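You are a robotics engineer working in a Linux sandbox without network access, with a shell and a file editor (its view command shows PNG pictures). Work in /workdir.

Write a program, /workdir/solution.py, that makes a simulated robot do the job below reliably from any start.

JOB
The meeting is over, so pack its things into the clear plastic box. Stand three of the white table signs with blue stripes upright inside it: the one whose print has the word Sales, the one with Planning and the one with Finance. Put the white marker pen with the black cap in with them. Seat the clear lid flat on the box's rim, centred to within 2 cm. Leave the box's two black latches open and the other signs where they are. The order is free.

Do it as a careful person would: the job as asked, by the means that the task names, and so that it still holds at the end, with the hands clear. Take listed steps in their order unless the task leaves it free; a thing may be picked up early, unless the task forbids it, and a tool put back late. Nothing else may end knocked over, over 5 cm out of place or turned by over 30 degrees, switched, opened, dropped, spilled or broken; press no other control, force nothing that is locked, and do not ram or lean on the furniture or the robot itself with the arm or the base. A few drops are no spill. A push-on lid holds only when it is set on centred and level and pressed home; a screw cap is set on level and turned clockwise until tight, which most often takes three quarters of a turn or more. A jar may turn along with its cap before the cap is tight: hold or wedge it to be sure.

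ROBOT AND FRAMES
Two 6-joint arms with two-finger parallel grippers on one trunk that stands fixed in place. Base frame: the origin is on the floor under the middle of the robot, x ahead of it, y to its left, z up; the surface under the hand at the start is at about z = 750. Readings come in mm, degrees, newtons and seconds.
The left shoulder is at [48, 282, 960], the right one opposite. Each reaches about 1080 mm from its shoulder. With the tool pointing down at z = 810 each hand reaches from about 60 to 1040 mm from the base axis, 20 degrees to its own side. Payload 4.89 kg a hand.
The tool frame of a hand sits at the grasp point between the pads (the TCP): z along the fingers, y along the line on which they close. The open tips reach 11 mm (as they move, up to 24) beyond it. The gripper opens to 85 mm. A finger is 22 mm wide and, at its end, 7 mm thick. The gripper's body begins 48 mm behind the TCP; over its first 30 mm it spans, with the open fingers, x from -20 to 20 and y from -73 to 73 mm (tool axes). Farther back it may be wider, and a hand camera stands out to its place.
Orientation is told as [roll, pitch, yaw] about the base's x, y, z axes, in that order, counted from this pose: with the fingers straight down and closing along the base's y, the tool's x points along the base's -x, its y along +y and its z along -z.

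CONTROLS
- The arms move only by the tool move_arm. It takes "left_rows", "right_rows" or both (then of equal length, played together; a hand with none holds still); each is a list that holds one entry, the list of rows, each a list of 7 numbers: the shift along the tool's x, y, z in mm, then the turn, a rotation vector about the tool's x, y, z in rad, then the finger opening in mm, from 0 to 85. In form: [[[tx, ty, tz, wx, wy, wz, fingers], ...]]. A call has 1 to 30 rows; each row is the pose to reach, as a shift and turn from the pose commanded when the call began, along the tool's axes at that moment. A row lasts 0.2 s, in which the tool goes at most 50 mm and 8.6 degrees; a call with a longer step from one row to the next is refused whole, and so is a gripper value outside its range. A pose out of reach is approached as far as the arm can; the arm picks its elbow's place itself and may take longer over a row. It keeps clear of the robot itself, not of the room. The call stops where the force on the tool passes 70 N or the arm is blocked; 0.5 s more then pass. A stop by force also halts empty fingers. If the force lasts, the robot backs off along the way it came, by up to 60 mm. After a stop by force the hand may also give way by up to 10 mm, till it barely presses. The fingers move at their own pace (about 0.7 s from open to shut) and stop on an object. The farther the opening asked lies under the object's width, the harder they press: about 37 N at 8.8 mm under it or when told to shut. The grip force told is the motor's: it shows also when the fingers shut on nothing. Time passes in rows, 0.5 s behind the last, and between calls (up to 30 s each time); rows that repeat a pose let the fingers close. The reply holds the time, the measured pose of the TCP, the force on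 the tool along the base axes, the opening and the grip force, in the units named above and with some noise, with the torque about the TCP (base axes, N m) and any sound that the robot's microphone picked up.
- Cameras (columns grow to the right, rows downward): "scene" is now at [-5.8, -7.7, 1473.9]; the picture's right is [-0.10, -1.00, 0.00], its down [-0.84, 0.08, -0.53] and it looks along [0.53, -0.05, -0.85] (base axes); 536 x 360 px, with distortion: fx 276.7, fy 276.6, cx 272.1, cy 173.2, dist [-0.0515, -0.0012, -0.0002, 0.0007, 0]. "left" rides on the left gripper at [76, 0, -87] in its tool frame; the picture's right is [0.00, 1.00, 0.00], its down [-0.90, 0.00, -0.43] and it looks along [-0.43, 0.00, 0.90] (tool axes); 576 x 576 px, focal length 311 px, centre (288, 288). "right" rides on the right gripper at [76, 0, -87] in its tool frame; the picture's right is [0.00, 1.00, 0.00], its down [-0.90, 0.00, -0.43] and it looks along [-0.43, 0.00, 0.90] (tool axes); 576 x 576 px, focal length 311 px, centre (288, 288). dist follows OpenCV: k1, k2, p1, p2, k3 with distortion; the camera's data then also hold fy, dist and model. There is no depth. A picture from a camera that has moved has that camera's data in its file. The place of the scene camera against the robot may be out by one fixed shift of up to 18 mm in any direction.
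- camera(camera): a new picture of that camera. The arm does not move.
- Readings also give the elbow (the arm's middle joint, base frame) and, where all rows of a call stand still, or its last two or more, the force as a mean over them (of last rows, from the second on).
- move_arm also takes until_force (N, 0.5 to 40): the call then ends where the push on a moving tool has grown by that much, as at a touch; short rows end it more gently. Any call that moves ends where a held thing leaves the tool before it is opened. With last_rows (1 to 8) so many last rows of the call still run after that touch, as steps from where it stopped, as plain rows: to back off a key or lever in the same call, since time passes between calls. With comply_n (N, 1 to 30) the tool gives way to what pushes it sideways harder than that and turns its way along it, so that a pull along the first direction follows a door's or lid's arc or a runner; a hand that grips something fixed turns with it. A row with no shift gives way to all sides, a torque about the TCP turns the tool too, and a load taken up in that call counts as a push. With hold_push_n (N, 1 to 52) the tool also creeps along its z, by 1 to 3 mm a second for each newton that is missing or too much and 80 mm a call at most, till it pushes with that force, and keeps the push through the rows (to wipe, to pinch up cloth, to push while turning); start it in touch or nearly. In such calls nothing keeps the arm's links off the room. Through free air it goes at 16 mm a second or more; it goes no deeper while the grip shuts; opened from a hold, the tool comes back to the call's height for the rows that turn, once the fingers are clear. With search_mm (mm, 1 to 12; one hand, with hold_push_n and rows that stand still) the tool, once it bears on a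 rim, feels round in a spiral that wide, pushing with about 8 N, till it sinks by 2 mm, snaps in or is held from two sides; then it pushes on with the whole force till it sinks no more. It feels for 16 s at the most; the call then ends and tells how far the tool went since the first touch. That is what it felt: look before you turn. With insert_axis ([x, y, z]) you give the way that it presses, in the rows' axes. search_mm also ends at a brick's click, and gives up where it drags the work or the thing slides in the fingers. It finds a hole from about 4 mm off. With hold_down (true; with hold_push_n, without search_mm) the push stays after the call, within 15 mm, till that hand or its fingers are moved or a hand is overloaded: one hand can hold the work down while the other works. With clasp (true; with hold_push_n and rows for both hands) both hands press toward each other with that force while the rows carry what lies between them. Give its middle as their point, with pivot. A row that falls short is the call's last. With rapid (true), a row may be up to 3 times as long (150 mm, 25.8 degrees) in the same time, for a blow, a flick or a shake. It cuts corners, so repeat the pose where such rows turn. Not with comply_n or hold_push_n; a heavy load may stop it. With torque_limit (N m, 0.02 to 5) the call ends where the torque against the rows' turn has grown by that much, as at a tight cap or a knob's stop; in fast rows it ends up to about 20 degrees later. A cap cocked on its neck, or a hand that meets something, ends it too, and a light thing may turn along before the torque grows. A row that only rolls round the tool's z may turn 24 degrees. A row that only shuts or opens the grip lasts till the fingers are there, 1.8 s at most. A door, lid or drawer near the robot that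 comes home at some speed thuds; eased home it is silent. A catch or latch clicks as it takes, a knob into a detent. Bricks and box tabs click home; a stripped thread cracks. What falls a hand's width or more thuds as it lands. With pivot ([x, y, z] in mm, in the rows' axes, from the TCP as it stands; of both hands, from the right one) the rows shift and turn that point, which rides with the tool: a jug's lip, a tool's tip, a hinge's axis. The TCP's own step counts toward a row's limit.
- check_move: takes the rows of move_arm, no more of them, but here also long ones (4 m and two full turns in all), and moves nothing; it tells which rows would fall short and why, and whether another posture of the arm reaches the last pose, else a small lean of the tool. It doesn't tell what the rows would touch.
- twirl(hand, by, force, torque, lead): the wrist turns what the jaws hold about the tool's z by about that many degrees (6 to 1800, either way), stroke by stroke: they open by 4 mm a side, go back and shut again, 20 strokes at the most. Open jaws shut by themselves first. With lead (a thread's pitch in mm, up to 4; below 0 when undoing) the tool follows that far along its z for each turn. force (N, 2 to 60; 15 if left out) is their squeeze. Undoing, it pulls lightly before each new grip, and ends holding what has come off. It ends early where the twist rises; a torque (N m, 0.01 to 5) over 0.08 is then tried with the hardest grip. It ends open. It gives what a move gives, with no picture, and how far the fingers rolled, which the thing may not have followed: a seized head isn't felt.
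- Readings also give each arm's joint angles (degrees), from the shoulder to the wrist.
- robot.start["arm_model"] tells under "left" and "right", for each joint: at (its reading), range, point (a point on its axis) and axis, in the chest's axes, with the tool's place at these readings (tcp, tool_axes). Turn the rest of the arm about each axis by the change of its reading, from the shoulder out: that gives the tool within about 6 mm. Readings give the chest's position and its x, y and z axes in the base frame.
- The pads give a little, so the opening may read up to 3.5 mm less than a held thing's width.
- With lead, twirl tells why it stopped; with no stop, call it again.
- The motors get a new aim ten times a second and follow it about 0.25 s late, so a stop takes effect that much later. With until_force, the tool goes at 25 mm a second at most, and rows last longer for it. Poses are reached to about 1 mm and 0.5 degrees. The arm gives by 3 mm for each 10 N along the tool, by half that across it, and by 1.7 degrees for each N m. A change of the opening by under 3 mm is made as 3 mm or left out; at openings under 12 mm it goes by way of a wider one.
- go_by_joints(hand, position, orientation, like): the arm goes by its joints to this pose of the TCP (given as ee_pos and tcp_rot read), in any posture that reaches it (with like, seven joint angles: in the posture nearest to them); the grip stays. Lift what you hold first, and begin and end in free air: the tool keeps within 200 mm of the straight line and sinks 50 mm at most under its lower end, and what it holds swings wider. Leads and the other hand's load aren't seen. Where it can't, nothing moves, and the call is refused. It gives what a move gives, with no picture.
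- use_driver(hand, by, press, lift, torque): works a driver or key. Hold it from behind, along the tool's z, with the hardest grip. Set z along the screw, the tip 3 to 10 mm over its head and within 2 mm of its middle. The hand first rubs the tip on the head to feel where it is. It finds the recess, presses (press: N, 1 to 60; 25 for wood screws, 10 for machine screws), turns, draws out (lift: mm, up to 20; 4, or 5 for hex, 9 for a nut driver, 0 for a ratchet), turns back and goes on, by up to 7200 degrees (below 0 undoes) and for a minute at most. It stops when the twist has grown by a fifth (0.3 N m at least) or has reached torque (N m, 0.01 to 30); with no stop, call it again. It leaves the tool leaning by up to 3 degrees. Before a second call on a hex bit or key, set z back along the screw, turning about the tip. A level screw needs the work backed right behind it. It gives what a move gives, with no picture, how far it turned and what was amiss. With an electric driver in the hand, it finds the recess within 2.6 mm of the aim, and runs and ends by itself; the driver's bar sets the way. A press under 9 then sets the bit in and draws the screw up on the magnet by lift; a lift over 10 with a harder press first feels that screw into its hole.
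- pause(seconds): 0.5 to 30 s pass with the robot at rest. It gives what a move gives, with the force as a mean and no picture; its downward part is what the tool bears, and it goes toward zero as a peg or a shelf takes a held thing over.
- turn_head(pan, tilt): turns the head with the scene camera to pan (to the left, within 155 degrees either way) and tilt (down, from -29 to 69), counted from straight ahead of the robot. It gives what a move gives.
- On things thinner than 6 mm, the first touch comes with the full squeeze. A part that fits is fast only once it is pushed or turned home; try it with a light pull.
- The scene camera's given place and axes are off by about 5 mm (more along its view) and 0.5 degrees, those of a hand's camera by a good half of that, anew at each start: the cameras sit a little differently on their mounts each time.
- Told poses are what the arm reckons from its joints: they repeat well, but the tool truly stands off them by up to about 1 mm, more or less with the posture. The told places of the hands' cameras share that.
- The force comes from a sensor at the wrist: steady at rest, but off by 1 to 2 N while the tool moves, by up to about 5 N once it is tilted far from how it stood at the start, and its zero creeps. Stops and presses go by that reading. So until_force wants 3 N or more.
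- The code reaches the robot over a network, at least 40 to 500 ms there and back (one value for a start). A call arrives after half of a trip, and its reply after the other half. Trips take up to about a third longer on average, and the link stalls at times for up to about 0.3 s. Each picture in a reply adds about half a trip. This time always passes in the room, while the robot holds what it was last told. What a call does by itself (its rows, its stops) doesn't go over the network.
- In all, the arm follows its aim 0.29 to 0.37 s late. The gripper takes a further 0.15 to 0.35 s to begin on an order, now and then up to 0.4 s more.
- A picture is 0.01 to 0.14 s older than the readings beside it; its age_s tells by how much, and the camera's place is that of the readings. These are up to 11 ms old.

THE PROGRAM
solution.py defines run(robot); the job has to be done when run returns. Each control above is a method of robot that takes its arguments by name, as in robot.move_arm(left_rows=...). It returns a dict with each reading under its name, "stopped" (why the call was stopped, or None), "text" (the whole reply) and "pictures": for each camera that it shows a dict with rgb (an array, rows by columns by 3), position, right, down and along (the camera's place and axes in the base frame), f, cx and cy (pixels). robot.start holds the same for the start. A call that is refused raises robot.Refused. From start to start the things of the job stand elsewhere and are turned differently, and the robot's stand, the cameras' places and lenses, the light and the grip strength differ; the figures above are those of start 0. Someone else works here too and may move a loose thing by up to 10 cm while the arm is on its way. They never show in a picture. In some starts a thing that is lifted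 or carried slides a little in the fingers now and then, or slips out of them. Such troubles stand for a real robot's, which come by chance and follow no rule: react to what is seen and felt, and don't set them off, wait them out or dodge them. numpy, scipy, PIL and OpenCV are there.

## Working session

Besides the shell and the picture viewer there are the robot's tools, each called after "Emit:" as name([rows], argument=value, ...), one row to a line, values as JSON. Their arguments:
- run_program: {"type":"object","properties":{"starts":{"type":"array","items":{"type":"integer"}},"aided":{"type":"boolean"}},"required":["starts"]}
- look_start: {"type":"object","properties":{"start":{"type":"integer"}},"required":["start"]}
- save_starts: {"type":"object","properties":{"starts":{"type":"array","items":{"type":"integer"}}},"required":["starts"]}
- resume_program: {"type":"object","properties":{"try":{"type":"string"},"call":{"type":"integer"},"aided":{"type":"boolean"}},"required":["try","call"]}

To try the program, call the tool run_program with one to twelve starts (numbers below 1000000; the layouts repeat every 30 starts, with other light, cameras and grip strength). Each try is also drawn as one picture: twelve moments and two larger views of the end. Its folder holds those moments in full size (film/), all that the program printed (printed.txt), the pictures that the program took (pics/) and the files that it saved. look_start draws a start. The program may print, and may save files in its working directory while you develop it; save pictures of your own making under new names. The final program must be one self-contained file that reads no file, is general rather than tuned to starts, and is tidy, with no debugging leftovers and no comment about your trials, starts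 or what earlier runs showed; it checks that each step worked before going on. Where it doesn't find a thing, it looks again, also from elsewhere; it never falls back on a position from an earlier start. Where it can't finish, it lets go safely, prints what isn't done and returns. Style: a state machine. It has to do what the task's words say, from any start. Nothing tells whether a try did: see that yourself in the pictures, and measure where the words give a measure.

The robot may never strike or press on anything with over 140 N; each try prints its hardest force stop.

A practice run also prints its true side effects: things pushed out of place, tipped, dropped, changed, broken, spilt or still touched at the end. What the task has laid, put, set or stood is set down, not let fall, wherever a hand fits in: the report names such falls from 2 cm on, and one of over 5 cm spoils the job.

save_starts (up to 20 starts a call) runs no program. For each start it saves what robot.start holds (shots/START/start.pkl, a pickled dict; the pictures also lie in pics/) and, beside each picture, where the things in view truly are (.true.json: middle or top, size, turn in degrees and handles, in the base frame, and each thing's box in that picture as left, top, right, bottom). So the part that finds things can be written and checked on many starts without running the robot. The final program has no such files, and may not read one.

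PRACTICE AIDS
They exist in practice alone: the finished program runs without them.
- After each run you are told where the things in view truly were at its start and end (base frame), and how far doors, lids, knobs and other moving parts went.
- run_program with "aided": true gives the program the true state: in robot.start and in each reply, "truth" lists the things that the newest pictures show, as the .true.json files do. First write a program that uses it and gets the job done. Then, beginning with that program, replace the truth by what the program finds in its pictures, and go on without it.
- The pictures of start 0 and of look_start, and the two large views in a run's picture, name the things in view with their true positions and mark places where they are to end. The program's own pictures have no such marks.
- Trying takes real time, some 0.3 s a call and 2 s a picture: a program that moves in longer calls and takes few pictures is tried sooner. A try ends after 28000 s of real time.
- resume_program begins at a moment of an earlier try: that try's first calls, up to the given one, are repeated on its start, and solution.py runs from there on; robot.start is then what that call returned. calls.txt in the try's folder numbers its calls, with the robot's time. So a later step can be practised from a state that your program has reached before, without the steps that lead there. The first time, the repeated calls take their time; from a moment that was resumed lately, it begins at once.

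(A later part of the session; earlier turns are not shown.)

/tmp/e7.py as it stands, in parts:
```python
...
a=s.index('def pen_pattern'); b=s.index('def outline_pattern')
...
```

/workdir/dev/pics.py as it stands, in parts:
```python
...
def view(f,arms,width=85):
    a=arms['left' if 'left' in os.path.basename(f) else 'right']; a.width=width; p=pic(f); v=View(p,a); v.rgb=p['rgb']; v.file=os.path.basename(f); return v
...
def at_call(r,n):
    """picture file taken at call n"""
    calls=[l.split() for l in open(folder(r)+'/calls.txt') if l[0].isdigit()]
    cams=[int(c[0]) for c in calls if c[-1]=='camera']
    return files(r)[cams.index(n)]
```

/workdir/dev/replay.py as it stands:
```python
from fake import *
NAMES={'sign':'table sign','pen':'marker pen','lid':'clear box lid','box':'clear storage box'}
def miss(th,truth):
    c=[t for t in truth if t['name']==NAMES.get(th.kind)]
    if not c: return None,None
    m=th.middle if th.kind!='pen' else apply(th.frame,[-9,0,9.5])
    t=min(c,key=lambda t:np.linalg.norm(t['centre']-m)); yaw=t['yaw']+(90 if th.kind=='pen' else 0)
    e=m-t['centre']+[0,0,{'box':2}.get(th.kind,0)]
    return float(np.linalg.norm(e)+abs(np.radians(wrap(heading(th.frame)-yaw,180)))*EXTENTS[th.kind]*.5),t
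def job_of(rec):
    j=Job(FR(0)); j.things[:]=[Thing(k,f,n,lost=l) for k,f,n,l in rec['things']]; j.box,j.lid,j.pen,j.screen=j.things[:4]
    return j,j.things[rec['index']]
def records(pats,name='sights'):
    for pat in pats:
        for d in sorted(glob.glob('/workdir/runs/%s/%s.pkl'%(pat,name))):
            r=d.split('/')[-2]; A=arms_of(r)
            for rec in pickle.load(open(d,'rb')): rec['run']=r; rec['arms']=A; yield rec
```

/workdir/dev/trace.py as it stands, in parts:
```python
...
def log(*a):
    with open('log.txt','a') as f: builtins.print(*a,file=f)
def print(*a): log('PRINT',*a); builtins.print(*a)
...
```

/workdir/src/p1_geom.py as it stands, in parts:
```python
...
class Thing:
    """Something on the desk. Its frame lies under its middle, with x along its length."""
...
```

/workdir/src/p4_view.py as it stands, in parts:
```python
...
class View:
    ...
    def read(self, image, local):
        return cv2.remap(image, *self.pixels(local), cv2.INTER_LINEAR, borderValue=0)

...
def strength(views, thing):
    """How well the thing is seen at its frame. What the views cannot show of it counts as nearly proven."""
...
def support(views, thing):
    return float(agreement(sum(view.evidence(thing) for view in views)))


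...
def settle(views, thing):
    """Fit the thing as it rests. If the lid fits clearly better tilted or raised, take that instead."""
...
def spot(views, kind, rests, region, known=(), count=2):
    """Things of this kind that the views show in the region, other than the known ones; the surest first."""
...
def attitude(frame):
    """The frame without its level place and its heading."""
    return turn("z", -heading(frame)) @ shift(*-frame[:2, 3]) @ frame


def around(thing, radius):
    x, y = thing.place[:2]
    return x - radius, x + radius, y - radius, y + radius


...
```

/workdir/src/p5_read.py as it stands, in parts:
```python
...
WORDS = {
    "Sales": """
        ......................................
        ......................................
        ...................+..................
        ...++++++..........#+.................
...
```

Emit:
run_program(starts=[64,65,66,67,68,69,70,71], aided=true)

```text
start 64: the program ran to its end; ended at 618 s after 296 calls; force stops 0; side effects: none; picture: runs/039_start64/film.png
truly, at the start (base frame, mm): table sign middle [689.0, -299.0, 804.0], turned -97.0 degrees; storage box top [537.0, 161.0, 754.0], turned 109.0 degrees; table sign middle [482.0, -612.0, 804.0], turned -136.0 degrees; table sign middle [261.0, 202.0, 804.0], turned 77.0 degrees; marker pen middle [458.0, 430.0, 759.0], turned -90.0 degrees; clear box lid middle [402.0, -275.0, 758.0], turned 8.0 degrees; rim of the clear storage box top [537.0, 161.0, 881.0], turned 109.0 degrees; left latch of the clear box middle [604.0, -36.0, 860.0], turned to 158.0 degrees (shut 0.0, open 158.0); clear storage box middle [537.0, 161.0, 822.0], turned 109.0 degrees; right latch of the clear box middle [470.0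, 358.0, 860.0], turned to 158.0 degrees (shut 0.0, open 158.0); power bank middle [796.0, -491.0, 917.0], turned -133.0 degrees
truly, at the end (base frame, mm): table sign middle [576.0, 213.0, 808.0], turned -71.0 degrees; table sign middle [514.0, 194.0, 808.0], turned -71.0 degrees; table sign middle [455.0, 172.0, 808.0], turned 108.0 degrees; marker pen middle [553.0, 54.0, 764.0], turned 109.0 degrees; clear box lid middle [527.0, 162.0, 889.0], turned 109.0 degrees; rim of the clear storage box top [527.0, 160.0, 881.0], turned 108.0 degrees; right latch of the clear box middle [461.0, 358.0, 860.0], turned to 158.0 degrees (shut 0.0, open 158.0); earbud case lid middle [745.0, -562.0, 937.0], turned to -0.0 degrees (shut 0.0, open 100.0); table sign middle [600.0, 600.0, 804.0], turned -76.0 degrees; earbud case middle [745.0, -562.0, 916.0], turned -70.0 degrees
truly, parts that move: left latch of the clear box turns from 0 (shut) to 158 (open) degrees: 158 at the start, 158 to 158 on the way, 158 at the end; right latch of the clear box turns from 0 (shut) to 158 (open) degrees: 158 at the start, 158 to 158 on the way, 158 at the end; earbud case lid turns from 0 (shut) to 100 (open) degrees: -0 at the start, -0 to -0 on the way, -0 at the end; canister flap turns from 0 (shut) to 130 (open) degrees: -0 at the start, -0 to -0 on the way, -0 at the end; right cable flap turns from 0 (shut) to 100 (open) degrees: -0 at the start, -0 to -0 on the way, -0 at the end; right pedestal top drawer slides from 0 (shut) to 360 (open) mm: 0 at the start, 0 to 0 on the way, 0 at the end
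Setback in SET_DOWN: the pen met something above its place
Setback in TAKE: the fingers did not close on the Finance
All is packed and the lid is seated.

start 65: the program ran to its end; ended at 529 s after 268 calls; force stops 0; side effects: none; picture: runs/039_start65/film.png
truly, at the start (base frame, mm): table sign middle [689.0, -400.0, 804.0], turned -88.0 degrees; storage box top [519.0, 171.0, 754.0], turned -89.0 degrees; table sign middle [522.0, -560.0, 804.0], turned 161.0 degrees; table sign middle [260.0, 169.0, 804.0], turned -71.0 degrees; marker pen middle [458.0, 480.0, 759.0], turned -90.0 degrees; clear box lid middle [415.0, -245.0, 758.0], turned 8.0 degrees; rim of the clear storage box top [519.0, 171.0, 881.0], turned -89.0 degrees; power bank middle [796.0, -441.0, 917.0], turned -133.0 degrees; left latch of the clear box middle [517.0, 379.0, 860.0], turned to 158.0 degrees (shut 0.0, open 158.0); right latch of the clear box middle [521.0, -37.0, 860.0], turned to 158.0 degrees (shut 0.0, open 158.0); earbud case lid middle [745.0, -512.0, 937.0], turned to -0.0 degrees (shut 0.0, open 100.0); clear storage box middle [519.0, 171.0, 822.0], turned -89.0 degrees; canister flap middle [856.0, -491.0, 1032.0], turned to -0.0 degrees (shut 0.0, open 130.0); yellow canister lid middle [855.0, -492.0, 1020.0], turned -123.0 degrees; earbud case middle [745.0, -512.0, 916.0], turned -70.0 degrees; bead charm middle [793.0, -509.0, 913.0], turned -98.0 degrees
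truly, at the end (base frame, mm): table sign middle [450.0, 209.0, 808.0], turned -90.0 degrees; storage box top [510.0, 172.0, 754.0], turned -89.0 degrees; table sign middle [574.0, 206.0, 808.0], turned -89.0 degrees; table sign middle [512.0, 208.0, 808.0], turned -90.0 degrees; marker pen middle [501.0, 61.0, 764.0], turned -89.0 degrees; clear box lid middle [512.0, 173.0, 889.0], turned -90.0 degrees; rim of the clear storage box top [510.0, 172.0, 881.0], turned -89.0 degrees; left latch of the clear box middle [508.0, 380.0, 860.0], turned to 158.0 degrees (shut 0.0, open 158.0); earbud case lid middle [745.0, -512.0, 937.0], turned to -0.0 degrees (shut 0.0, open 100.0); earbud case middle [745.0, -512.0, 916.0], turned -70.0 degrees; table sign middle [600.0, 650.0, 804.0], turned -76.0 degrees
truly, parts that move: left latch of the clear box turns from 0 (shut) to 158 (open) degrees: 158 at the start, 158 to 158 on the way, 158 at the end; right latch of the clear box turns from 0 (shut) to 158 (open) degrees: 158 at the start, 158 to 158 on the way, 158 at the end; earbud case lid turns from 0 (shut) to 100 (open) degrees: -0 at the start, -0 to -0 on the way, -0 at the end; canister flap turns from 0 (shut) to 130 (open) degrees: -0 at the start, -0 to -0 on the way, -0 at the end; right cable flap turns from 0 (shut) to 100 (open) degrees: -0 at the start, -0 to -0 on the way, -0 at the end; right pedestal top drawer slides from 0 (shut) to 360 (open) mm: 0 at the start, 0 to 0 on the way, 0 at the end
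Setback in APPROACH: the fingers met something before they were round the lid
All is packed and the lid is seated.

start 66: the program ran to its end; ended at 678 s after 287 calls; force stops 0; side effects: none; picture: runs/039_start66/film.png
truly, at the start (base frame, mm): table sign middle [776.0, -338.0, 804.0], turned -108.0 degrees; storage box top [628.0, 130.0, 754.0], turned -96.0 degrees; table sign middle [330.0, -632.0, 804.0], turned 142.0 degrees; table sign middle [335.0, 204.0, 804.0], turned 170.0 degrees; marker pen middle [508.0, 430.0, 759.0], turned -90.0 degrees; clear box lid middle [480.0, -310.0, 758.0], turned 8.0 degrees; rim of the clear storage box top [628.0, 130.0, 881.0], turned -96.0 degrees; right latch of the clear box middle [606.0, -77.0, 860.0], turned to 158.0 degrees (shut 0.0, open 158.0); clear storage box middle [628.0, 130.0, 822.0], turned -96.0 degrees; left latch of the clear box middle [651.0, 337.0, 860.0], turned to 158.0 degrees (shut 0.0, open 158.0)
truly, at the end (base frame, mm): table sign middle [626.0, 169.0, 808.0], turned -97.0 degrees; storage box top [619.0, 133.0, 754.0], turned -96.0 degrees; table sign middle [686.0, 146.0, 808.0], turned -97.0 degrees; table sign middle [559.0, 175.0, 808.0], turned 84.0 degrees; marker pen middle [597.0, 28.0, 764.0], turned -96.0 degrees; clear box lid middle [621.0, 133.0, 889.0], turned 84.0 degrees; rim of the clear storage box top [619.0, 133.0, 881.0], turned -96.0 degrees; left latch of the clear box middle [642.0, 340.0, 860.0], turned to 158.0 degrees (shut 0.0, open 158.0); table sign middle [650.0, 600.0, 804.0], turned -76.0 degrees; earbud case lid middle [795.0, -562.0, 937.0], turned to -0.0 degrees (shut 0.0, open 100.0)
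truly, parts that move: right latch of the clear box turns from 0 (shut) to 158 (open) degrees: 158 at the start, 158 to 158 on the way, 158 at the end; left latch of the clear box turns from 0 (shut) to 158 (open) degrees: 158 at the start, 158 to 158 on the way, 158 at the end; earbud case lid turns from 0 (shut) to 100 (open) degrees: -0 at the start, -0 to -0 on the way, -0 at the end; canister flap turns from 0 (shut) to 130 (open) degrees: -0 at the start, -0 to -0 on the way, -0 at the end; right cable flap turns from 0 (shut) to 100 (open) degrees: -0 at the start, -0 to -0 on the way, -0 at the end; right pedestal top drawer slides from 0 (shut) to 360 (open) mm: 0 at the start, 0 to 0 on the way, 0 at the end; drawer key turns from 0 (shut) to 90 (open) degrees: 90 at the start, 90 to 90 on the way, 90 at the end
Setback in TAKE: the Planning slipped out of the fingers
All is packed and the lid is seated.

start 67: the program ran to its end; ended at 795 s after 366 calls; force stops 0; side effects: none; picture: runs/039_start67/film.png
truly, at the start (base frame, mm): table sign middle [818.0, -140.0, 804.0], turned 96.0 degrees; storage box top [619.0, 122.0, 754.0], turned -89.0 degrees; table sign middle [605.0, -711.0, 804.0], turned 67.0 degrees; table sign middle [401.0, 1.0, 804.0], turned -107.0 degrees; marker pen middle [558.0, 430.0, 759.0], turned -90.0 degrees; clear box lid middle [480.0, -295.0, 758.0], turned 8.0 degrees; rim of the clear storage box top [619.0, 122.0, 881.0], turned -89.0 degrees; clear storage box middle [619.0, 122.0, 822.0], turned -89.0 degrees; left latch of the clear box middle [617.0, 330.0, 860.0], turned to 158.0 degrees (shut 0.0, open 158.0); right latch of the clear box middle [621.0, -87.0, 860.0], turned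 to 158.0 degrees (shut 0.0, open 158.0)
truly, at the end (base frame, mm): table sign middle [612.0, 86.0, 808.0], turned 91.0 degrees; table sign middle [544.0, 84.0, 808.0], turned 91.0 degrees; table sign middle [673.0, 86.0, 808.0], turned -90.0 degrees; marker pen middle [599.0, 234.0, 764.0], turned -90.0 degrees; clear box lid middle [611.0, 120.0, 889.0], turned 91.0 degrees; rim of the clear storage box top [610.0, 120.0, 881.0], turned -90.0 degrees; left latch of the clear box middle [608.0, 328.0, 860.0], turned to 158.0 degrees (shut 0.0, open 158.0)
truly, parts that move: left latch of the clear box turns from 0 (shut) to 158 (open) degrees: 158 at the start, 158 to 158 on the way, 158 at the end; right latch of the clear box turns from 0 (shut) to 158 (open) degrees: 158 at the start, 158 to 158 on the way, 158 at the end; earbud case lid turns from 0 (shut) to 100 (open) degrees: -0 at the start, -0 to -0 on the way, -0 at the end; right cable flap turns from 0 (shut) to 100 (open) degrees: -0 at the start, -0 to -0 on the way, -0 at the end; right pedestal top drawer slides from 0 (shut) to 360 (open) mm: 0 at the start, 0 to 0 on the way, 0 at the end; drawer key turns from 0 (shut) to 90 (open) degrees: 90 at the start, 90 to 90 on the way, 90 at the end
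Setback in APPROACH: the fingers met something before they were round the Planning
Setback in APPROACH: the fingers met something before they were round the Finance
All is packed and the lid is seated.

start 68: the program ran to its end; ended at 520 s after 281 calls; force stops 0; side effects: none; picture: runs/039_start68/film.png
truly, at the start (base frame, mm): table sign middle [834.0, -198.0, 804.0], turned 102.0 degrees; storage box top [647.0, 196.0, 754.0], turned 113.0 degrees; table sign middle [559.0, -557.0, 804.0], turned 153.0 degrees; table sign middle [361.0, 42.0, 804.0], turned -102.0 degrees; marker pen middle [558.0, 480.0, 759.0], turned -90.0 degrees; clear box lid middle [530.0, -260.0, 758.0], turned 8.0 degrees; rim of the clear storage box top [647.0, 196.0, 881.0], turned 113.0 degrees; right latch of the clear box middle [565.0, 387.0, 860.0], turned to 158.0 degrees (shut 0.0, open 158.0); clear storage box middle [647.0, 196.0, 822.0], turned 113.0 degrees; left latch of the clear box middle [729.0, 5.0, 860.0], turned to 158.0 degrees (shut 0.0, open 158.0)
truly, at the end (base frame, mm): table sign middle [567.0, 200.0, 808.0], turned 113.0 degrees; storage box top [639.0, 193.0, 754.0], turned 113.0 degrees; table sign middle [690.0, 237.0, 808.0], turned 113.0 degrees; table sign middle [627.0, 223.0, 808.0], turned -67.0 degrees; marker pen middle [673.0, 91.0, 764.0], turned -67.0 degrees; clear box lid middle [640.0, 194.0, 889.0], turned 113.0 degrees; rim of the clear storage box top [639.0, 193.0, 881.0], turned 113.0 degrees; right latch of the clear box middle [558.0, 385.0, 860.0], turned to 158.0 degrees (shut 0.0, open 158.0)
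truly, parts that move: right latch of the clear box turns from 0 (shut) to 158 (open) degrees: 158 at the start, 158 to 158 on the way, 158 at the end; left latch of the clear box turns from 0 (shut) to 158 (open) degrees: 158 at the start, 158 to 158 on the way, 158 at the end; earbud case lid turns from 0 (shut) to 100 (open) degrees: -0 at the start, -0 to -0 on the way, -0 at the end; canister flap turns from 0 (shut) to 130 (open) degrees: -0 at the start, -0 to -0 on the way, -0 at the end; right cable flap turns from 0 (shut) to 100 (open) degrees: -0 at the start, -0 to -0 on the way, -0 at the end; right pedestal top drawer slides from 0 (shut) to 360 (open) mm: 0 at the start, 0 to 0 on the way, 0 at the end; drawer key turns from 0 (shut) to 90 (open) degrees: 90 at the start, 90 to 90 on the way, 90 at the end
Setback in TAKE: the fingers did not close on the pen
Setback in APPROACH: the fingers met something before they were round the Finance
All is packed and the lid is seated.

start 69: the program ran to its end; ended at 524 s after 262 calls; force stops 0; side effects: none; picture: runs/039_start69/film.png
truly, at the start (base frame, mm): table sign middle [761.0, -330.0, 804.0], turned -67.0 degrees; storage box top [608.0, 160.0, 754.0], turned 107.0 degrees; table sign middle [497.0, -627.0, 804.0], turned 130.0 degrees; table sign middle [279.0, -11.0, 804.0], turned -99.0 degrees; marker pen middle [508.0, 430.0, 759.0], turned -90.0 degrees; clear box lid middle [418.0, -314.0, 758.0], turned 8.0 degrees; rim of the clear storage box top [608.0, 160.0, 881.0], turned 107.0 degrees; right latch of the clear box middle [546.0, 358.0, 860.0], turned to 158.0 degrees (shut 0.0, open 158.0); clear storage box middle [608.0, 160.0, 822.0], turned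 107.0 degrees; left latch of the clear box middle [670.0, -39.0, 860.0], turned to 158.0 degrees (shut 0.0, open 158.0)
truly, at the end (base frame, mm): table sign middle [607.0, 123.0, 808.0], turned -72.0 degrees; table sign middle [672.0, 143.0, 808.0], turned 108.0 degrees; table sign middle [550.0, 105.0, 808.0], turned -73.0 degrees; marker pen middle [557.0, 262.0, 764.0], turned 107.0 degrees; clear box lid middle [601.0, 159.0, 889.0], turned 107.0 degrees; rim of the clear storage box top [600.0, 158.0, 881.0], turned 107.0 degrees; right latch of the clear box middle [538.0, 357.0, 860.0], turned to 158.0 degrees (shut 0.0, open 158.0); table sign middle [650.0, 600.0, 804.0], turned -76.0 degrees; earbud case lid middle [795.0, -562.0, 937.0], turned to -0.0 degrees (shut 0.0, open 100.0)
truly, parts that move: right latch of the clear box turns from 0 (shut) to 158 (open) degrees: 158 at the start, 158 to 158 on the way, 158 at the end; left latch of the clear box turns from 0 (shut) to 158 (open) degrees: 158 at the start, 158 to 158 on the way, 158 at the end; earbud case lid turns from 0 (shut) to 100 (open) degrees: -0 at the start, -0 to -0 on the way, -0 at the end; canister flap turns from 0 (shut) to 130 (open) degrees: -0 at the start, -0 to -0 on the way, -0 at the end; right cable flap turns from 0 (shut) to 100 (open) degrees: -0 at the start, -0 to -0 on the way, -0 at the end; right pedestal top drawer slides from 0 (shut) to 360 (open) mm: 0 at the start, 0 to 0 on the way, 0 at the end
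Setback in TAKE: the fingers did not close on the Sales
All is packed and the lid is seated.

start 70: the program ran to its end; ended at 587 s after 333 calls; force stops 0; side effects: none; picture: runs/039_start70/film.png
truly, at the start (base frame, mm): table sign middle [784.0, 6.0, 804.0], turned 99.0 degrees; storage box top [569.0, 221.0, 754.0], turned -89.0 degrees; table sign middle [519.0, -482.0, 804.0], turned 66.0 degrees; table sign middle [289.0, 141.0, 804.0], turned -87.0 degrees; marker pen middle [508.0, 530.0, 759.0], turned -90.0 degrees; clear box lid middle [429.0, -179.0, 758.0], turned 8.0 degrees; rim of the clear storage box top [569.0, 221.0, 881.0], turned -89.0 degrees; left latch of the clear box middle [567.0, 430.0, 860.0], turned to 158.0 degrees (shut 0.0, open 158.0); clear storage box middle [569.0, 221.0, 822.0], turned -89.0 degrees; black marker pen cap middle [561.0, 530.0, 760.0], turned -90.0 degrees; right latch of the clear box middle [571.0, 13.0, 860.0], turned to 158.0 degrees (shut 0.0, open 158.0); table sign middle [650.0, 700.0, 804.0], turned -76.0 degrees
truly, at the end (base frame, mm): table sign middle [784.0, 6.0, 804.0], turned 99.0 degrees; table sign middle [507.0, 256.0, 808.0], turned 91.0 degrees; table sign middle [569.0, 255.0, 808.0], turned -89.0 degrees; marker pen middle [561.0, 113.0, 764.0], turned -90.0 degrees; clear box lid middle [429.0, -179.0, 758.0], turned 8.0 degrees; rim of the clear storage box top [569.0, 222.0, 881.0], turned -89.0 degrees; left latch of the clear box middle [567.0, 430.0, 860.0], turned to 158.0 degrees (shut 0.0, open 158.0)
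truly, parts that move: left latch of the clear box turns from 0 (shut) to 158 (open) degrees: 158 at the start, 158 to 158 on the way, 158 at the end; right latch of the clear box turns from 0 (shut) to 158 (open) degrees: 158 at the start, 158 to 158 on the way, 158 at the end; earbud case lid turns from 0 (shut) to 100 (open) degrees: -0 at the start, -0 to -0 on the way, -0 at the end; canister flap turns from 0 (shut) to 130 (open) degrees: -0 at the start, -0 to -0 on the way, -0 at the end; right cable flap turns from 0 (shut) to 100 (open) degrees: -0 at the start, -0 to -0 on the way, -0 at the end; right pedestal top drawer slides from 0 (shut) to 360 (open) mm: 0 at the start, 0 to 0 on the way, 0 at the end; drawer key turns from 0 (shut) to 90 (open) degrees: 90 at the start, 90 to 90 on the way, 90 at the end
Setback in TAKE: the fingers did not close on the pen
Setback in TAKE: the fingers did not close on the Finance
Not done: the Sales sign is not standing in the box; the lid is not seated on the box.

start 71: the program ran to its end; ended at 495 s after 237 calls; force stops 0; side effects: none; picture: runs/039_start71/film.png
truly, at the start (base frame, mm): table sign middle [746.0, -240.0, 804.0], turned -72.0 degrees; storage box top [519.0, 221.0, 754.0], turned -89.0 degrees; table sign middle [355.0, -584.0, 804.0], turned -65.0 degrees; table sign middle [293.0, 280.0, 804.0], turned 80.0 degrees; marker pen middle [458.0, 530.0, 759.0], turned -90.0 degrees; clear box lid middle [430.0, -210.0, 758.0], turned 8.0 degrees; rim of the clear storage box top [519.0, 221.0, 881.0], turned -89.0 degrees; left latch of the clear box middle [517.0, 429.0, 860.0], turned to 158.0 degrees (shut 0.0, open 158.0); clear storage box middle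 [519.0, 221.0, 822.0], turned -89.0 degrees; right latch of the clear box middle [521.0, 13.0, 860.0], turned to 158.0 degrees (shut 0.0, open 158.0)
truly, at the end (base frame, mm): table sign middle [516.0, 259.0, 808.0], turned 90.0 degrees; storage box top [512.0, 224.0, 754.0], turned -90.0 degrees; table sign middle [449.0, 259.0, 808.0], turned -90.0 degrees; table sign middle [578.0, 261.0, 808.0], turned 90.0 degrees; marker pen middle [503.0, 117.0, 764.0], turned -90.0 degrees; clear box lid middle [514.0, 225.0, 889.0], turned 90.0 degrees; rim of the clear storage box top [512.0, 224.0, 881.0], turned -90.0 degrees; left latch of the clear box middle [511.0, 432.0, 860.0], turned to 158.0 degrees (shut 0.0, open 158.0); earbud case lid middle [745.0, -462.0, 937.0], turned to -0.0 degrees (shut 0.0, open 100.0); earbud case middle [745.0, -462.0, 916.0], turned -70.0 degrees; table sign middle [600.0, 700.0, 804.0], turned -76.0 degrees
truly, parts that move: left latch of the clear box turns from 0 (shut) to 158 (open) degrees: 158 at the start, 158 to 158 on the way, 158 at the end; right latch of the clear box turns from 0 (shut) to 158 (open) degrees: 158 at the start, 158 to 158 on the way, 158 at the end; earbud case lid turns from 0 (shut) to 100 (open) degrees: -0 at the start, -0 to -0 on the way, -0 at the end; canister flap turns from 0 (shut) to 130 (open) degrees: -0 at the start, -0 to -0 on the way, -0 at the end; right cable flap turns from 0 (shut) to 100 (open) degrees: -0 at the start, -0 to -0 on the way, -0 at the end; right pedestal top drawer slides from 0 (shut) to 360 (open) mm: 0 at the start, 0 to 0 on the way, 0 at the end
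All is packed and the lid is seated.
```

```bash
cd /workdir; ./py dev/odd.py '039_start70' | cut -c1-170 | head -60;  ./py dev/odd.py '039_start64' | cut -c1-170 | head -40; grep -h JOLT runs/039_*/log.txt | wc -l
```

```text
== 039_start70
#50-81 t147 SURVEY box(568 221 90 ) lid(428 -179 8 ) pen(519 529 -2 ) screen(840 72 90 ) other sign(784 6 99 ) Finance(289 141 93 ) Planning(518 -482 66 ) other sign(650 
#81-115 t198 SURVEY box(568 221 90 ) lid(428 -179 8 ) pen(519 529 -2 ) screen(840 72 90 ) other sign(784 6 99 ) Finance(289 141 93 ) Planning(518 -482 66 ) other sign(650
#115-149 t253 SURVEY box(568 221 90 ) lid(428 -179 8 ) pen(519 529 -2 ) screen(840 72 90 ) other sign(784 6 99 ) Finance(289 141 93 ) Planning(518 -482 66 ) other sign(65
#149-183 t302 SURVEY box(568 221 90 ) lid(428 -179 8 ) pen(519 529 -2 ) screen(840 72 90 ) other sign(784 6 99 ) Finance(289 141 93 ) Planning(518 -482 66 ) other sign(65
JOLT pen late (518 530 750 h-2 l0.0) (527 443 750 h-2 l0.0)
#191-191 t320 PLAN pen ('left', [463.0, 454.0, 784.0, -22.0, -28.0, 8.0], '', 'DESK', '(541 493 750 h180 l0.0)', 4) ->APPROACH
PRINT Setback in TAKE: the fingers did not close on the pen
sight #208 pen ok str 0.86 share 1.00 moved 87.3  (517 529 750 h-3 l0.0)
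JOLT box (569 221 750 h90 l0.0) (553 183 750 h86 l0.0)
sight #220 box ok str 0.42 share 0.48 moved 59.2  (569 222 750 h91 l0.0)
JOLT box (569 222 750 h91 l0.0) (547 161 750 h99 l0.0)
sight #224 box ok str 0.43 share 0.36 moved 98.6  (570 221 750 h90 l0.0)
JOLT Finance late (289 140 750 h93 l0.0) (337 187 750 h97 l0.0)
PRINT Setback in TAKE: the fingers did not close on the Finance
sight #261 Finance ok str 0.63 share 1.00 moved 63.7 leg 0.60 [0.68 0.62 0.96] (289 140 750 h93 l0.0)
JOLT Planning early (518 -482 750 h66 l0.0) (565 -510 750 h70 l0.0)
sight #269 Planning NO str 0.04 share 0.87 moved 0.0 leg 0.34 [0.36 0.21 0.25]
sight #303 Planning ok str 0.65 share 1.00 moved 60.6 leg 0.61 [0.71 0.95 0.65] (518 -483 750 h66 l0.0)
PRINT Not done: the Sales sign is not standing in the box; the lid is not seated on the box.
== 039_start64
JOLT box (537 161 750 h109 l0.0) (483 163 750 h100 l0.0)
sight #70 box NO str 0.16 share 0.42 moved 0.0
PRINT Setback in SET_DOWN: the pen met something above its place
sight #84 box ok str 0.92 share 1.00 moved 88.0  (536 162 750 h109 l0.0)
JOLT Sales early (690 -299 750 h83 l0.0) (726 -266 750 h91 l0.0)
sight #131 Sales ok str 0.57 share 0.95 moved 46.2 leg 0.42 [0.85 0.72 0.66] (690 -299 750 h83 l0.0)
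JOLT Finance late (261 203 750 h78 l0.0) (322 153 750 h86 l0.0)
PRINT Setback in TAKE: the fingers did not close on the Finance
sight #189 Finance ok str 0.65 share 1.00 moved 91.6 leg 0.53 [0.68 0.6  0.95] (261 203 750 h77 l0.0)
sight #194 Sales ok str 0.72 share 1.00 moved 45.8 leg 0.65 [0.93 0.71 0.63] (690 -299 750 h83 l0.0)
JOLT lid early (403 -275 750 h8 l0.0) (446 -292 750 h19 l0.0)
sight #261 lid ok str 0.61 share 0.60 moved 59.4  (403 -275 750 h8 l0.0)
sight #264 lid ok str 0.83 share 0.86 moved 59.3  (403 -275 750 h8 l0.0)
sight #291 box ok str 0.50 share 0.96 moved 10.7  (527 161 750 h108 l0.0)
42
```

```bash
cd /workdir; head -22 runs/039_start70/log.txt | cut -c1-210; ls runs/039_start70/pics | head -40 | tr '\n' ' '; cat dev/mont.py; cat dev/signdata.py
```

```text
#0-2 t6 cpu0.0 START  ->SURVEY
#2-34 t48 cpu41.0 SURVEY box(568 221 750 h90 l0.0) lid(428 -179 750 h8 l0.0) pen(519 529 750 h-2 l0.0) screen(840 72 750 h90 l0.0) ?(783 6 750 h99 l0.0) ?(288 142 750 h93 l0.0) ?(518 -482 750 h66 l0.0) ?(649 70
    sight #39  ok str 0.60 share 1.00 moved 4.4 leg 0.69 [0.67 0.64 0.67] 
#34-39 t85 cpu0.8 INSPECT other sign (650 699 750 h104 l0.0) doubt=0 lost=0 done=0 err [0.5, -1.5, -0.5] yaw-0.1 truetilt 0 
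    sight #42  ok str 0.63 share 1.00 moved 1.4 leg 0.69 [0.7  0.64 0.92] 
#39-42 t91 cpu0.9 INSPECT Finance (289 141 750 h93 l0.0) doubt=0 lost=0 done=0 err [0.2, -0.1, -0.5] yaw-0.2 truetilt 0 
    sight #45  ok str 0.68 share 1.00 moved 1.7 leg 0.69 [0.67 0.71 0.64] 
#42-45 t96 cpu0.9 INSPECT other sign (784 6 750 h99 l0.0) doubt=0 lost=0 done=0 err [0.0, 0.0, -0.5] yaw-0.2 truetilt 0 
    sight #50  ok str 0.65 share 1.00 moved 0.6 leg 0.69 [0.72 0.95 0.64] 
#45-50 t104 cpu0.9 INSPECT Planning (518 -482 750 h66 l0.0) doubt=0 lost=0 done=0 err [-0.9, -0.3, -0.5] yaw-0.2 truetilt 0 
#50-81 t147 cpu5.3 SURVEY box(568 221 750 h90 l0.0) lid(428 -179 750 h8 l0.0) pen(519 529 750 h-2 l0.0) screen(840 72 750 h90 l0.0) other sign(784 6 750 h99 l0.0) Finance(289 141 750 h93 l0.0) Planning(518 -482
#81-115 t198 cpu6.6 SURVEY box(568 221 750 h90 l0.0) lid(428 -179 750 h8 l0.0) pen(519 529 750 h-2 l0.0) screen(840 72 750 h90 l0.0) other sign(784 6 750 h99 l0.0) Finance(289 141 750 h93 l0.0) Planning(518 -48
#115-149 t253 cpu4.8 SURVEY box(568 221 750 h90 l0.0) lid(428 -179 750 h8 l0.0) pen(519 529 750 h-2 l0.0) screen(840 72 750 h90 l0.0) other sign(784 6 750 h99 l0.0) Finance(289 141 750 h93 l0.0) Planning(518 -4
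#149-183 t302 cpu4.8 SURVEY box(568 221 750 h90 l0.0) lid(428 -179 750 h8 l0.0) pen(519 529 750 h-2 l0.0) screen(840 72 750 h90 l0.0) other sign(784 6 750 h99 l0.0) Finance(289 141 750 h93 l0.0) Planning(518 -4
    sight #188 box ok str 0.87 share 1.00 moved 0.4  
#183-188 t316 cpu0.6 INSPECT box (569 221 750 h90 l0.0) doubt=0 lost=0 done=0 err [-0.4, 0.3, -2.0] yaw-0.5 truetilt 0 
    sight #191 pen ok str 0.89 share 1.00 moved 2.2  
#188-191 t320 cpu0.7 INSPECT pen (518 530 750 h-2 l0.0) doubt=0 lost=0 done=0 err [0.7, 0.2, 0.5] yaw-1.5 truetilt 90 
   JOLT pen late (518 530 750 h-2 l0.0) (527 443 750 h-2 l0.0)
#191-191 t320 cpu6.2 PLAN pen ('left', [463.0, 454.0, 784.0, -22.0, -28.0, 8.0], '', 'DESK', '(541 493 750 h180 l0.0)', 4) ->APPROACH
#191-198 t338 cpu0.1 APPROACH  ->TAKE
#198-200 t342 TAKE pen -> setback
000_left.json 000_left.png 000_right.json 000_right.png 000_scene.json 000_scene.png 006_left.json 006_left.png 010_left.json 010_left.png 013_left.json 013_left.png 017_left.json 017_left.png 020_left.json 020_left.png 026_right.json 026_right.png 030_right.json 030_right.png 033_right.json 033_right.png 037_right.json 037_right.png 040_right.json 040_right.png 047_left.json 047_left.png 051_left.json 051_left.png 054_left.json 054_left.png 061_right.json 061_right.png 067_left.json 067_left.png 071_left.json 071_left.png 074_left.json 074_left.png import cv2,numpy as np,sys,glob
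out=sys.argv[1]; cols=int(sys.argv[2]); sc=float(sys.argv[3]); fs=sys.argv[4:]
ims=[]
for f in fs:
    i=cv2.imread(f); i=cv2.resize(i,None,fx=sc,fy=sc,interpolation=cv2.INTER_AREA if sc<1 else cv2.INTER_CUBIC)
    cv2.putText(i,f.split('/')[-1][:-4],(4,16),0,.5,(0,255,255),1); ims.append(i)
H=max(i.shape[0] for i in ims);W=max(i.shape[1] for i in ims)
ims=[cv2.copyMakeBorder(i,0,H-i.shape[0],0,W-i.shape[1],0) for i in ims]
while len(ims)%cols: ims.append(np.zeros_like(ims[0]))
cv2.imwrite(out,np.vstack([np.hstack(ims[k:k+cols]) for k in range(0,len(ims),cols)]))
from replay import *
def true_sign(rec):
    """the true sign that the record's subject is: the one not accounted for by the other known signs"""
    T=[t for t in rec['truth'] if t['name']=='table sign']; th=rec['things'][rec['index']]
    others=[Thing(k,f).middle for i,(k,f,n,l) in enumerate(rec['things']) if k=='sign' and not l and i!=rec['index']]
    T=[t for t in T if all(np.linalg.norm(o-t['centre'])>25 for o in others)]
    m=Thing('sign',th[1]).middle
    return sorted(T,key=lambda t:np.linalg.norm(m-t['centre']))
def cases(pats):
    out=[]
    for rec in records(pats,'reds'):
        if rec['things'][rec['index']][0]!='sign': continue
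        rec['files']=[at_call(rec['run'],n) for _,_,n in rec['views']]; rec['cands']=true_sign(rec); out.append(rec)
    return out
def views_of(rec): return [view(f,rec['arms']) for f in rec['files']]
def err(th,rec):
    if not rec['cands']: return 999,999
    t=min(rec['cands'],key=lambda t:np.linalg.norm(th.middle-t['centre'])); return np.linalg.norm(th.middle-t['centre']),lean(th.frame)-t['tilt']
if __name__=='__main__':
    C=cases(['034_start*']); pickle.dump(C,open('/tmp/signcases.pkl','wb'))
    ims=[]
    for i,c in enumerate(C):
        print(i,c['run'],c['n'],len(c['views']),c['things'][c['index']][2],[(t['centre'],t['tilt']) for t in c['cands']][:2])
```

```bash
cd /workdir; cat dev/replay.py; cat > /tmp/r1.py <<'E'
from replay import *
f=at_call('039_start70',45) if False else None
E
grep -n "camera" runs/039_start70/calls.txt | sed -n 11,14p | cut -c1-120; ./py dev/mont.py viz/s70.png 2 1.0 runs/039_start70/pics/054_left.png runs/039_start70/pics/051_left.png
```

```text
from fake import *
NAMES={'sign':'table sign','pen':'marker pen','lid':'clear box lid','box':'clear storage box'}
def miss(th,truth):
    c=[t for t in truth if t['name']==NAMES.get(th.kind)]
    if not c: return None,None
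    m=th.middle if th.kind!='pen' else apply(th.frame,[-9,0,9.5])
    t=min(c,key=lambda t:np.linalg.norm(t['centre']-m)); yaw=t['yaw']+(90 if th.kind=='pen' else 0)
    e=m-t['centre']+[0,0,{'box':2}.get(th.kind,0)]
    return float(np.linalg.norm(e)+abs(np.radians(wrap(heading(th.frame)-yaw,180)))*EXTENTS[th.kind]*.5),t
def job_of(rec):
    j=Job(FR(0)); j.things[:]=[Thing(k,f,n,lost=l) for k,f,n,l in rec['things']]; j.box,j.lid,j.pen,j.screen=j.things[:4]
    return j,j.things[rec['index']]
def records(pats,name='sights'):
    for pat in pats:
        for d in sorted(glob.glob('/workdir/runs/%s/%s.pkl'%(pat,name))):
            r=d.split('/')[-2]; A=arms_of(r)
            for rec in pickle.load(open(d,'rb')): rec['run']=r; rec['arms']=A; yield rec
39:39 85.1 s camera
42:42 91.4 s camera
45:45 96.4 s camera
50:50 104.6 s camera
```

View /workdir/viz/s70.png

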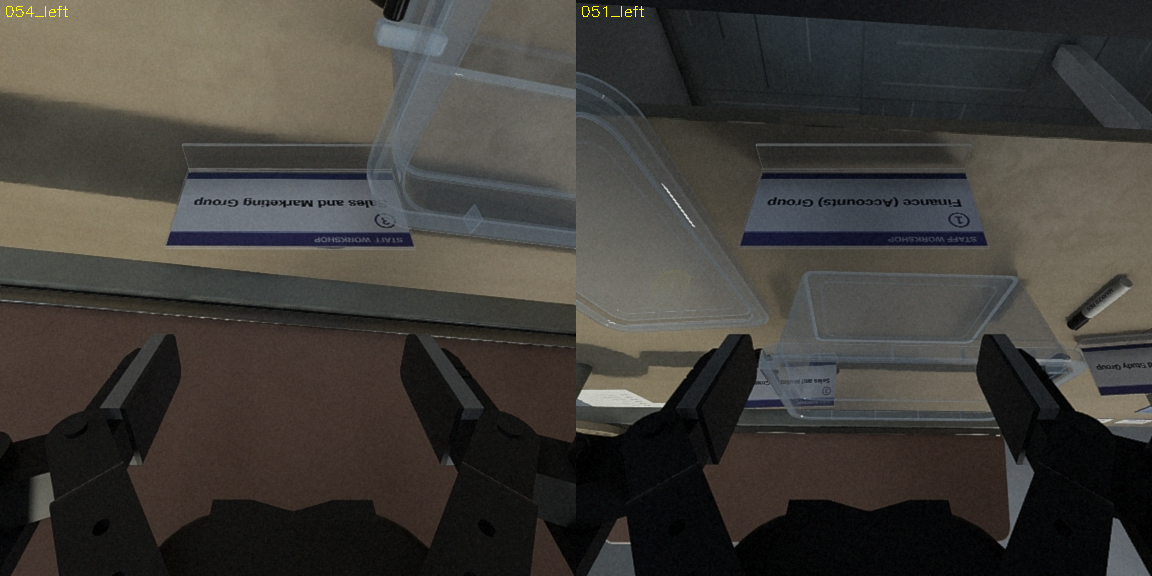

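```bash
cd /workdir; grep -h -A3 "JOLT box" runs/039_*/log.txt | grep "JOLT\|sight\|setback" | cut -c1-120; cat > /tmp/b1.py <<'E'
from replay import *
import collections
S=collections.defaultdict(list)
for d in glob.glob('/workdir/runs/03[578]_*/log.txt'):
    L=open(d).read().split('\n'); sub=None
    for i,l in enumerate(L):
        if ' PLAN ' in l: sub=l.split(' PLAN ')[1].split()[0]
        if 'sight' in l and ' box ' in l and 'CARRY' in L[i+1]:
            w=l.split(); S['sign' if sub in WORDS else sub].append((float(w[5]),w[3]=='ok'))
for k,v in S.items(): a=np.array(v); print(k,len(a),np.percentile(a[:,0],[0,5,25,50,100]),a[:,1].mean())
E
./py /tmp/b1.py
```

```text
   JOLT box (537 161 750 h109 l0.0) (483 163 750 h100 l0.0)
    sight #70 box NO str 0.16 share 0.42 moved 0.0  
   JOLT box (521 173 750 h91 l0.0) (502 115 750 h102 l0.0)
    sight #76 box ok str 0.42 share 0.38 moved 105.7  (520 172 750 h91 l0.0)
    sight #80 box ok str 0.44 share 0.42 moved 1.9  
   JOLT box (520 173 750 h91 l0.0) (553 112 750 h91 l0.0)
    sight #153 box ok str 0.60 share 0.63 moved 72.0  (519 174 750 h91 l0.0)
    sight #157 box ok str 0.63 share 0.68 moved 2.8  
   JOLT box (628 130 750 h84 l0.0) (662 100 750 h89 l0.0)
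    sight #158 box ok str 0.64 share 0.70 moved 68.5  (628 130 750 h84 l0.0)
   JOLT box (628 130 750 h84 l0.0) (563 162 750 h78 l0.0)
    sight #162 box ok str 0.64 share 0.78 moved 95.5  (628 129 750 h84 l0.0)
    sight #166 box ok str 0.64 share 0.70 moved 1.2  
   JOLT box (618 122 750 h90 l0.0) (695 123 750 h81 l0.0)
    sight #245 box NO str 0.12 share 0.67 moved 0.0  
   JOLT box (617 120 750 h91 l0.0) (650 103 750 h82 l0.0)
    sight #292 box NO str 0.20 share 0.66 moved 0.0  
   JOLT box (647 196 750 h113 l0.0) (603 153 750 h114 l0.0)
    sight #155 box ok str 0.64 share 0.63 moved 64.6  (646 196 750 h113 l0.0)
    sight #159 box ok str 0.64 share 0.60 moved 1.3  
   JOLT box (608 160 750 h108 l0.0) (542 140 750 h101 l0.0)
    sight #139 box ok str 0.61 share 0.66 moved 92.7  (608 158 750 h107 l0.0)
    sight #143 box ok str 0.62 share 0.71 moved 0.7  
   JOLT box (569 221 750 h90 l0.0) (553 183 750 h86 l0.0)
    sight #220 box ok str 0.42 share 0.48 moved 59.2  (569 222 750 h91 l0.0)
   JOLT box (569 222 750 h91 l0.0) (547 161 750 h99 l0.0)
    sight #224 box ok str 0.43 share 0.36 moved 98.6  (570 221 750 h90 l0.0)
    sight #228 box ok str 0.43 share 0.40 moved 2.8  
   JOLT box (519 222 750 h91 l0.0) (486 203 750 h93 l0.0)
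    sight #98 box ok str 0.64 share 0.61 moved 47.6  (518 221 750 h90 l0.0)
   JOLT box (518 221 750 h90 l0.0) (544 299 750 h86 l0.0)
    sight #103 box ok str 0.70 share 0.72 moved 96.7  (519 222 750 h91 l0.0)
    sight #107 box ok str 0.67 share 0.67 moved 0.2  
pen 33 [0.39 0.42 0.43 0.44 0.47] 0.9393939393939394
sign 98 [0.4  0.47 0.53 0.62 0.7 ] 0.9897959183673469
lid 21 [0.22 0.22 0.32 0.35 0.45] 0.19047619047619047
```

```bash
cd /workdir; cat dev/fake.py | head -60; cat > /tmp/b2.py <<'E'
from replay import *
for rec in records(['038_*','039_*']):
    if rec['state']!='carry': continue
    if rec['width']<10 and '038' in rec['run']: continue
    j,th=job_of(rec)
    f=at_call(rec['run'],rec['n']); v=view(f,rec['arms'],rec['width']) if 'width' in view.__code__.co_varnames else view(f,rec['arms'])
    same=Thing('box',th.frame); settle([v],same)
    c=spot([v],'box',[attitude(th.frame)],around(th,115))
    b=max(c+[same],key=lambda o:strength([v],o)+0.04*(o is same))
    e0,_=miss(th,rec['truth']); e1,_=miss(b,rec['truth'])
    if rec['width']<10 and e0<10: continue
    print(rec['run'],rec['n'],'w%.0f'%rec['width'],'belief err %.0f str %.2f sup %.2f | best err %.0f str %.2f sup %.2f'%(e0,strength([v],th),support([v],th),e1,strength([v],b),support([v],b)))
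E
timeout 550 ./py /tmp/b2.py
```

```text
from pics import *
import time
class FR:
    class Refused(Exception): pass
    def __init__(s,n): s.start=pickle.load(open(f'/workdir/shots/{n%30}/start.pkl','rb'))
def truths(n):
    out=[]
    for f in glob.glob(f'/workdir/shots/{n%30}/**/*.true.json',recursive=True):
        d=json.load(open(f)); d=d if isinstance(d,list) else d.get('things',d)
        for t in d:
            if not any(o['name']==t['name'] and np.linalg.norm(np.array(o['centre'])-t['centre'])<20 for o in out if 'centre' in o and 'centre' in t): out.append(t)
    return out
def world(n):
    j=Job(FR(n)); T=truths(n)
    by=lambda name:[t for t in T if t['name']==name]
    b=by('clear storage box')[0]; j.update(j.box,standing(*b['centre'][:2],b['yaw']))
    l=by('clear box lid')[0]; j.update(j.lid,standing(*l['centre'][:2],l['yaw']))
    p=by('marker pen')[0]; dx,dy=p['centre'][0]-558,p['centre'][1]-530
    j.update(j.pen,standing(567+dx,530+dy,0)); j.update(j.screen,standing(889+dx,72+dy,90))
    j.things.append(Thing('shelf',j.screen.frame@shift(*SHELF_PLACE)))
    S=sorted(by('table sign'),key=lambda t:-t['centre'][0])
    S=[s for s in S if s['centre'][1]<550]
    fin=max(S,key=lambda t:t['centre'][1]+(-1000 if t is S[0] else 0))
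    for s in S: j.things.append(Thing('sign',standing(*s['centre'][:2],s['yaw']),'Sales' if s is S[0] else 'Finance' if s is fin else 'Planning'))
    j.things.append(Thing('sign',standing(700+dx,700+dy,-76),'other sign'))
    for a in j.arms: a.aim=a.park.copy()
    j.by={t.name:t for t in j.things}
    return j
038_start43 70 w19 belief err 2 str 0.43 sup 0.24 | best err 2 str 0.43 sup 0.25
038_start43 314 w28 belief err 2 str 0.34 sup 0.23 | best err 2 str 0.38 sup 0.27
038_start53 70 w19 belief err 2 str 0.44 sup 0.25 | best err 2 str 0.45 sup 0.26
038_start53 193 w29 belief err 2 str 0.32 sup 0.22 | best err 5 str 0.39 sup 0.28
038_start54 70 w19 belief err 2 str 0.43 sup 0.25 | best err 3 str 0.43 sup 0.25
038_start54 195 w29 belief err 3 str 0.22 sup 0.11 | best err 2 str 0.30 sup 0.19
038_start55 70 w19 belief err 2 str 0.43 sup 0.24 | best err 2 str 0.44 sup 0.25
038_start55 264 w30 belief err 3 str 0.31 sup 0.20 | best err 4 str 0.33 sup 0.22
038_start56 70 w19 belief err 0 str 0.43 sup 0.24 | best err 1 str 0.44 sup 0.25
038_start56 192 w29 belief err 0 str 0.39 sup 0.28 | best err 3 str 0.42 sup 0.31
038_start57 70 w19 belief err 2 str 0.43 sup 0.24 | best err 3 str 0.44 sup 0.25
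038_start57 192 w29 belief err 2 str 0.36 sup 0.25 | best err 1 str 0.37 sup 0.26
038_start58 72 w19 belief err 2 str 0.39 sup 0.19 | best err 3 str 0.41 sup 0.22
038_start58 192 w29 belief err 2 str 0.36 sup 0.25 | best err 3 str 0.37 sup 0.25
038_start59 70 w19 belief err 2 str 0.42 sup 0.23 | best err 2 str 0.44 sup 0.25
038_start59 192 w27 belief err 2 str 0.37 sup 0.26 | best err 3 str 0.37 sup 0.26
038_start60 70 w19 belief err 2 str 0.45 sup 0.27 | best err 1 str 0.45 sup 0.27
038_start60 248 w27 belief err 1 str 0.37 sup 0.27 | best err 1 str 0.39 sup 0.28
038_start61 71 w19 belief err 1 str 0.46 sup 0.28 | best err 1 str 0.47 sup 0.28
038_start61 192 w29 belief err 2 str 0.32 sup 0.21 | best err 2 str 0.32 sup 0.21
038_start62 72 w19 belief err 1 str 0.43 sup 0.26 | best err 2 str 0.45 sup 0.27
038_start62 232 w29 belief err 1 str 0.37 sup 0.26 | best err 3 str 0.41 sup 0.30
038_start63 70 w19 belief err 1 str 0.42 sup 0.23 | best err 1 str 0.42 sup 0.23
038_start63 193 w29 belief err 0 str 0.40 sup 0.29 | best err 1 str 0.41 sup 0.30
```

```bash
cd /workdir; sed -i "s/\['038_\*','039_\*'\]/['039_*']/; s/if rec\['state'\]!='carry': continue/if rec['things'][rec['index']][0]!='box' or rec['width']>40: continue/" /tmp/b2.py; timeout 550 ./py /tmp/b2.py | awk '$6>10'; grep -n "def view" -A8 dev/pics.py
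```

```text
039_start64 70 w19 belief err 76 str 0.16 sup -0.02 | best err 3 str 0.38 sup 0.20
039_start65 76 w19 belief err 87 str 0.19 sup 0.00 | best err 2 str 0.42 sup 0.23
039_start65 153 w4 belief err 69 str 0.14 sup 0.04 | best err 3 str 0.60 sup 0.48
039_start66 158 w4 belief err 59 str 0.11 sup 0.01 | best err 1 str 0.64 sup 0.55
039_start66 162 w4 belief err 87 str 0.12 sup 0.02 | best err 2 str 0.64 sup 0.57
039_start67 245 w29 belief err 101 str 0.12 sup 0.02 | best err 1 str 0.41 sup 0.29
039_start67 292 w30 belief err 58 str 0.20 sup 0.09 | best err 1 str 0.38 sup 0.26
039_start68 155 w4 belief err 64 str 0.13 sup 0.01 | best err 1 str 0.64 sup 0.52
039_start69 139 w4 belief err 85 str 0.10 sup 0.01 | best err 3 str 0.61 sup 0.51
039_start70 220 w19 belief err 54 str 0.15 sup -0.04 | best err 2 str 0.42 sup 0.26
039_start70 224 w19 belief err 84 str 0.20 sup 0.01 | best err 3 str 0.43 sup 0.23
039_start71 98 w4 belief err 43 str 0.11 sup -0.02 | best err 2 str 0.64 sup 0.52
039_start71 103 w4 belief err 94 str 0.09 sup -0.02 | best err 2 str 0.70 sup 0.61
12:def view(f,arms,width=85):
13-    a=arms['left' if 'left' in os.path.basename(f) else 'right']; a.width=width; p=pic(f); v=View(p,a); v.rgb=p['rgb']; v.file=os.path.basename(f); return v
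14-def fr(F): return '(%.0f %.0f %.0f h%.0f l%.1f)'%(*F[:3,3],heading(F),lean(F))
15-def draw(v,things,out=None,scale=1):
16-    im=cv2.resize(v.rgb[...,::-1],None,fx=scale,fy=scale).copy()
17-    for t in things:
18-        for cue,p in PATTERNS[t.kind]:
19-            p=p[p[:,3]>0]
20-            c,r=v.pixels(apply(inverse(v.frame)@t.frame,p[:,:3]))
```

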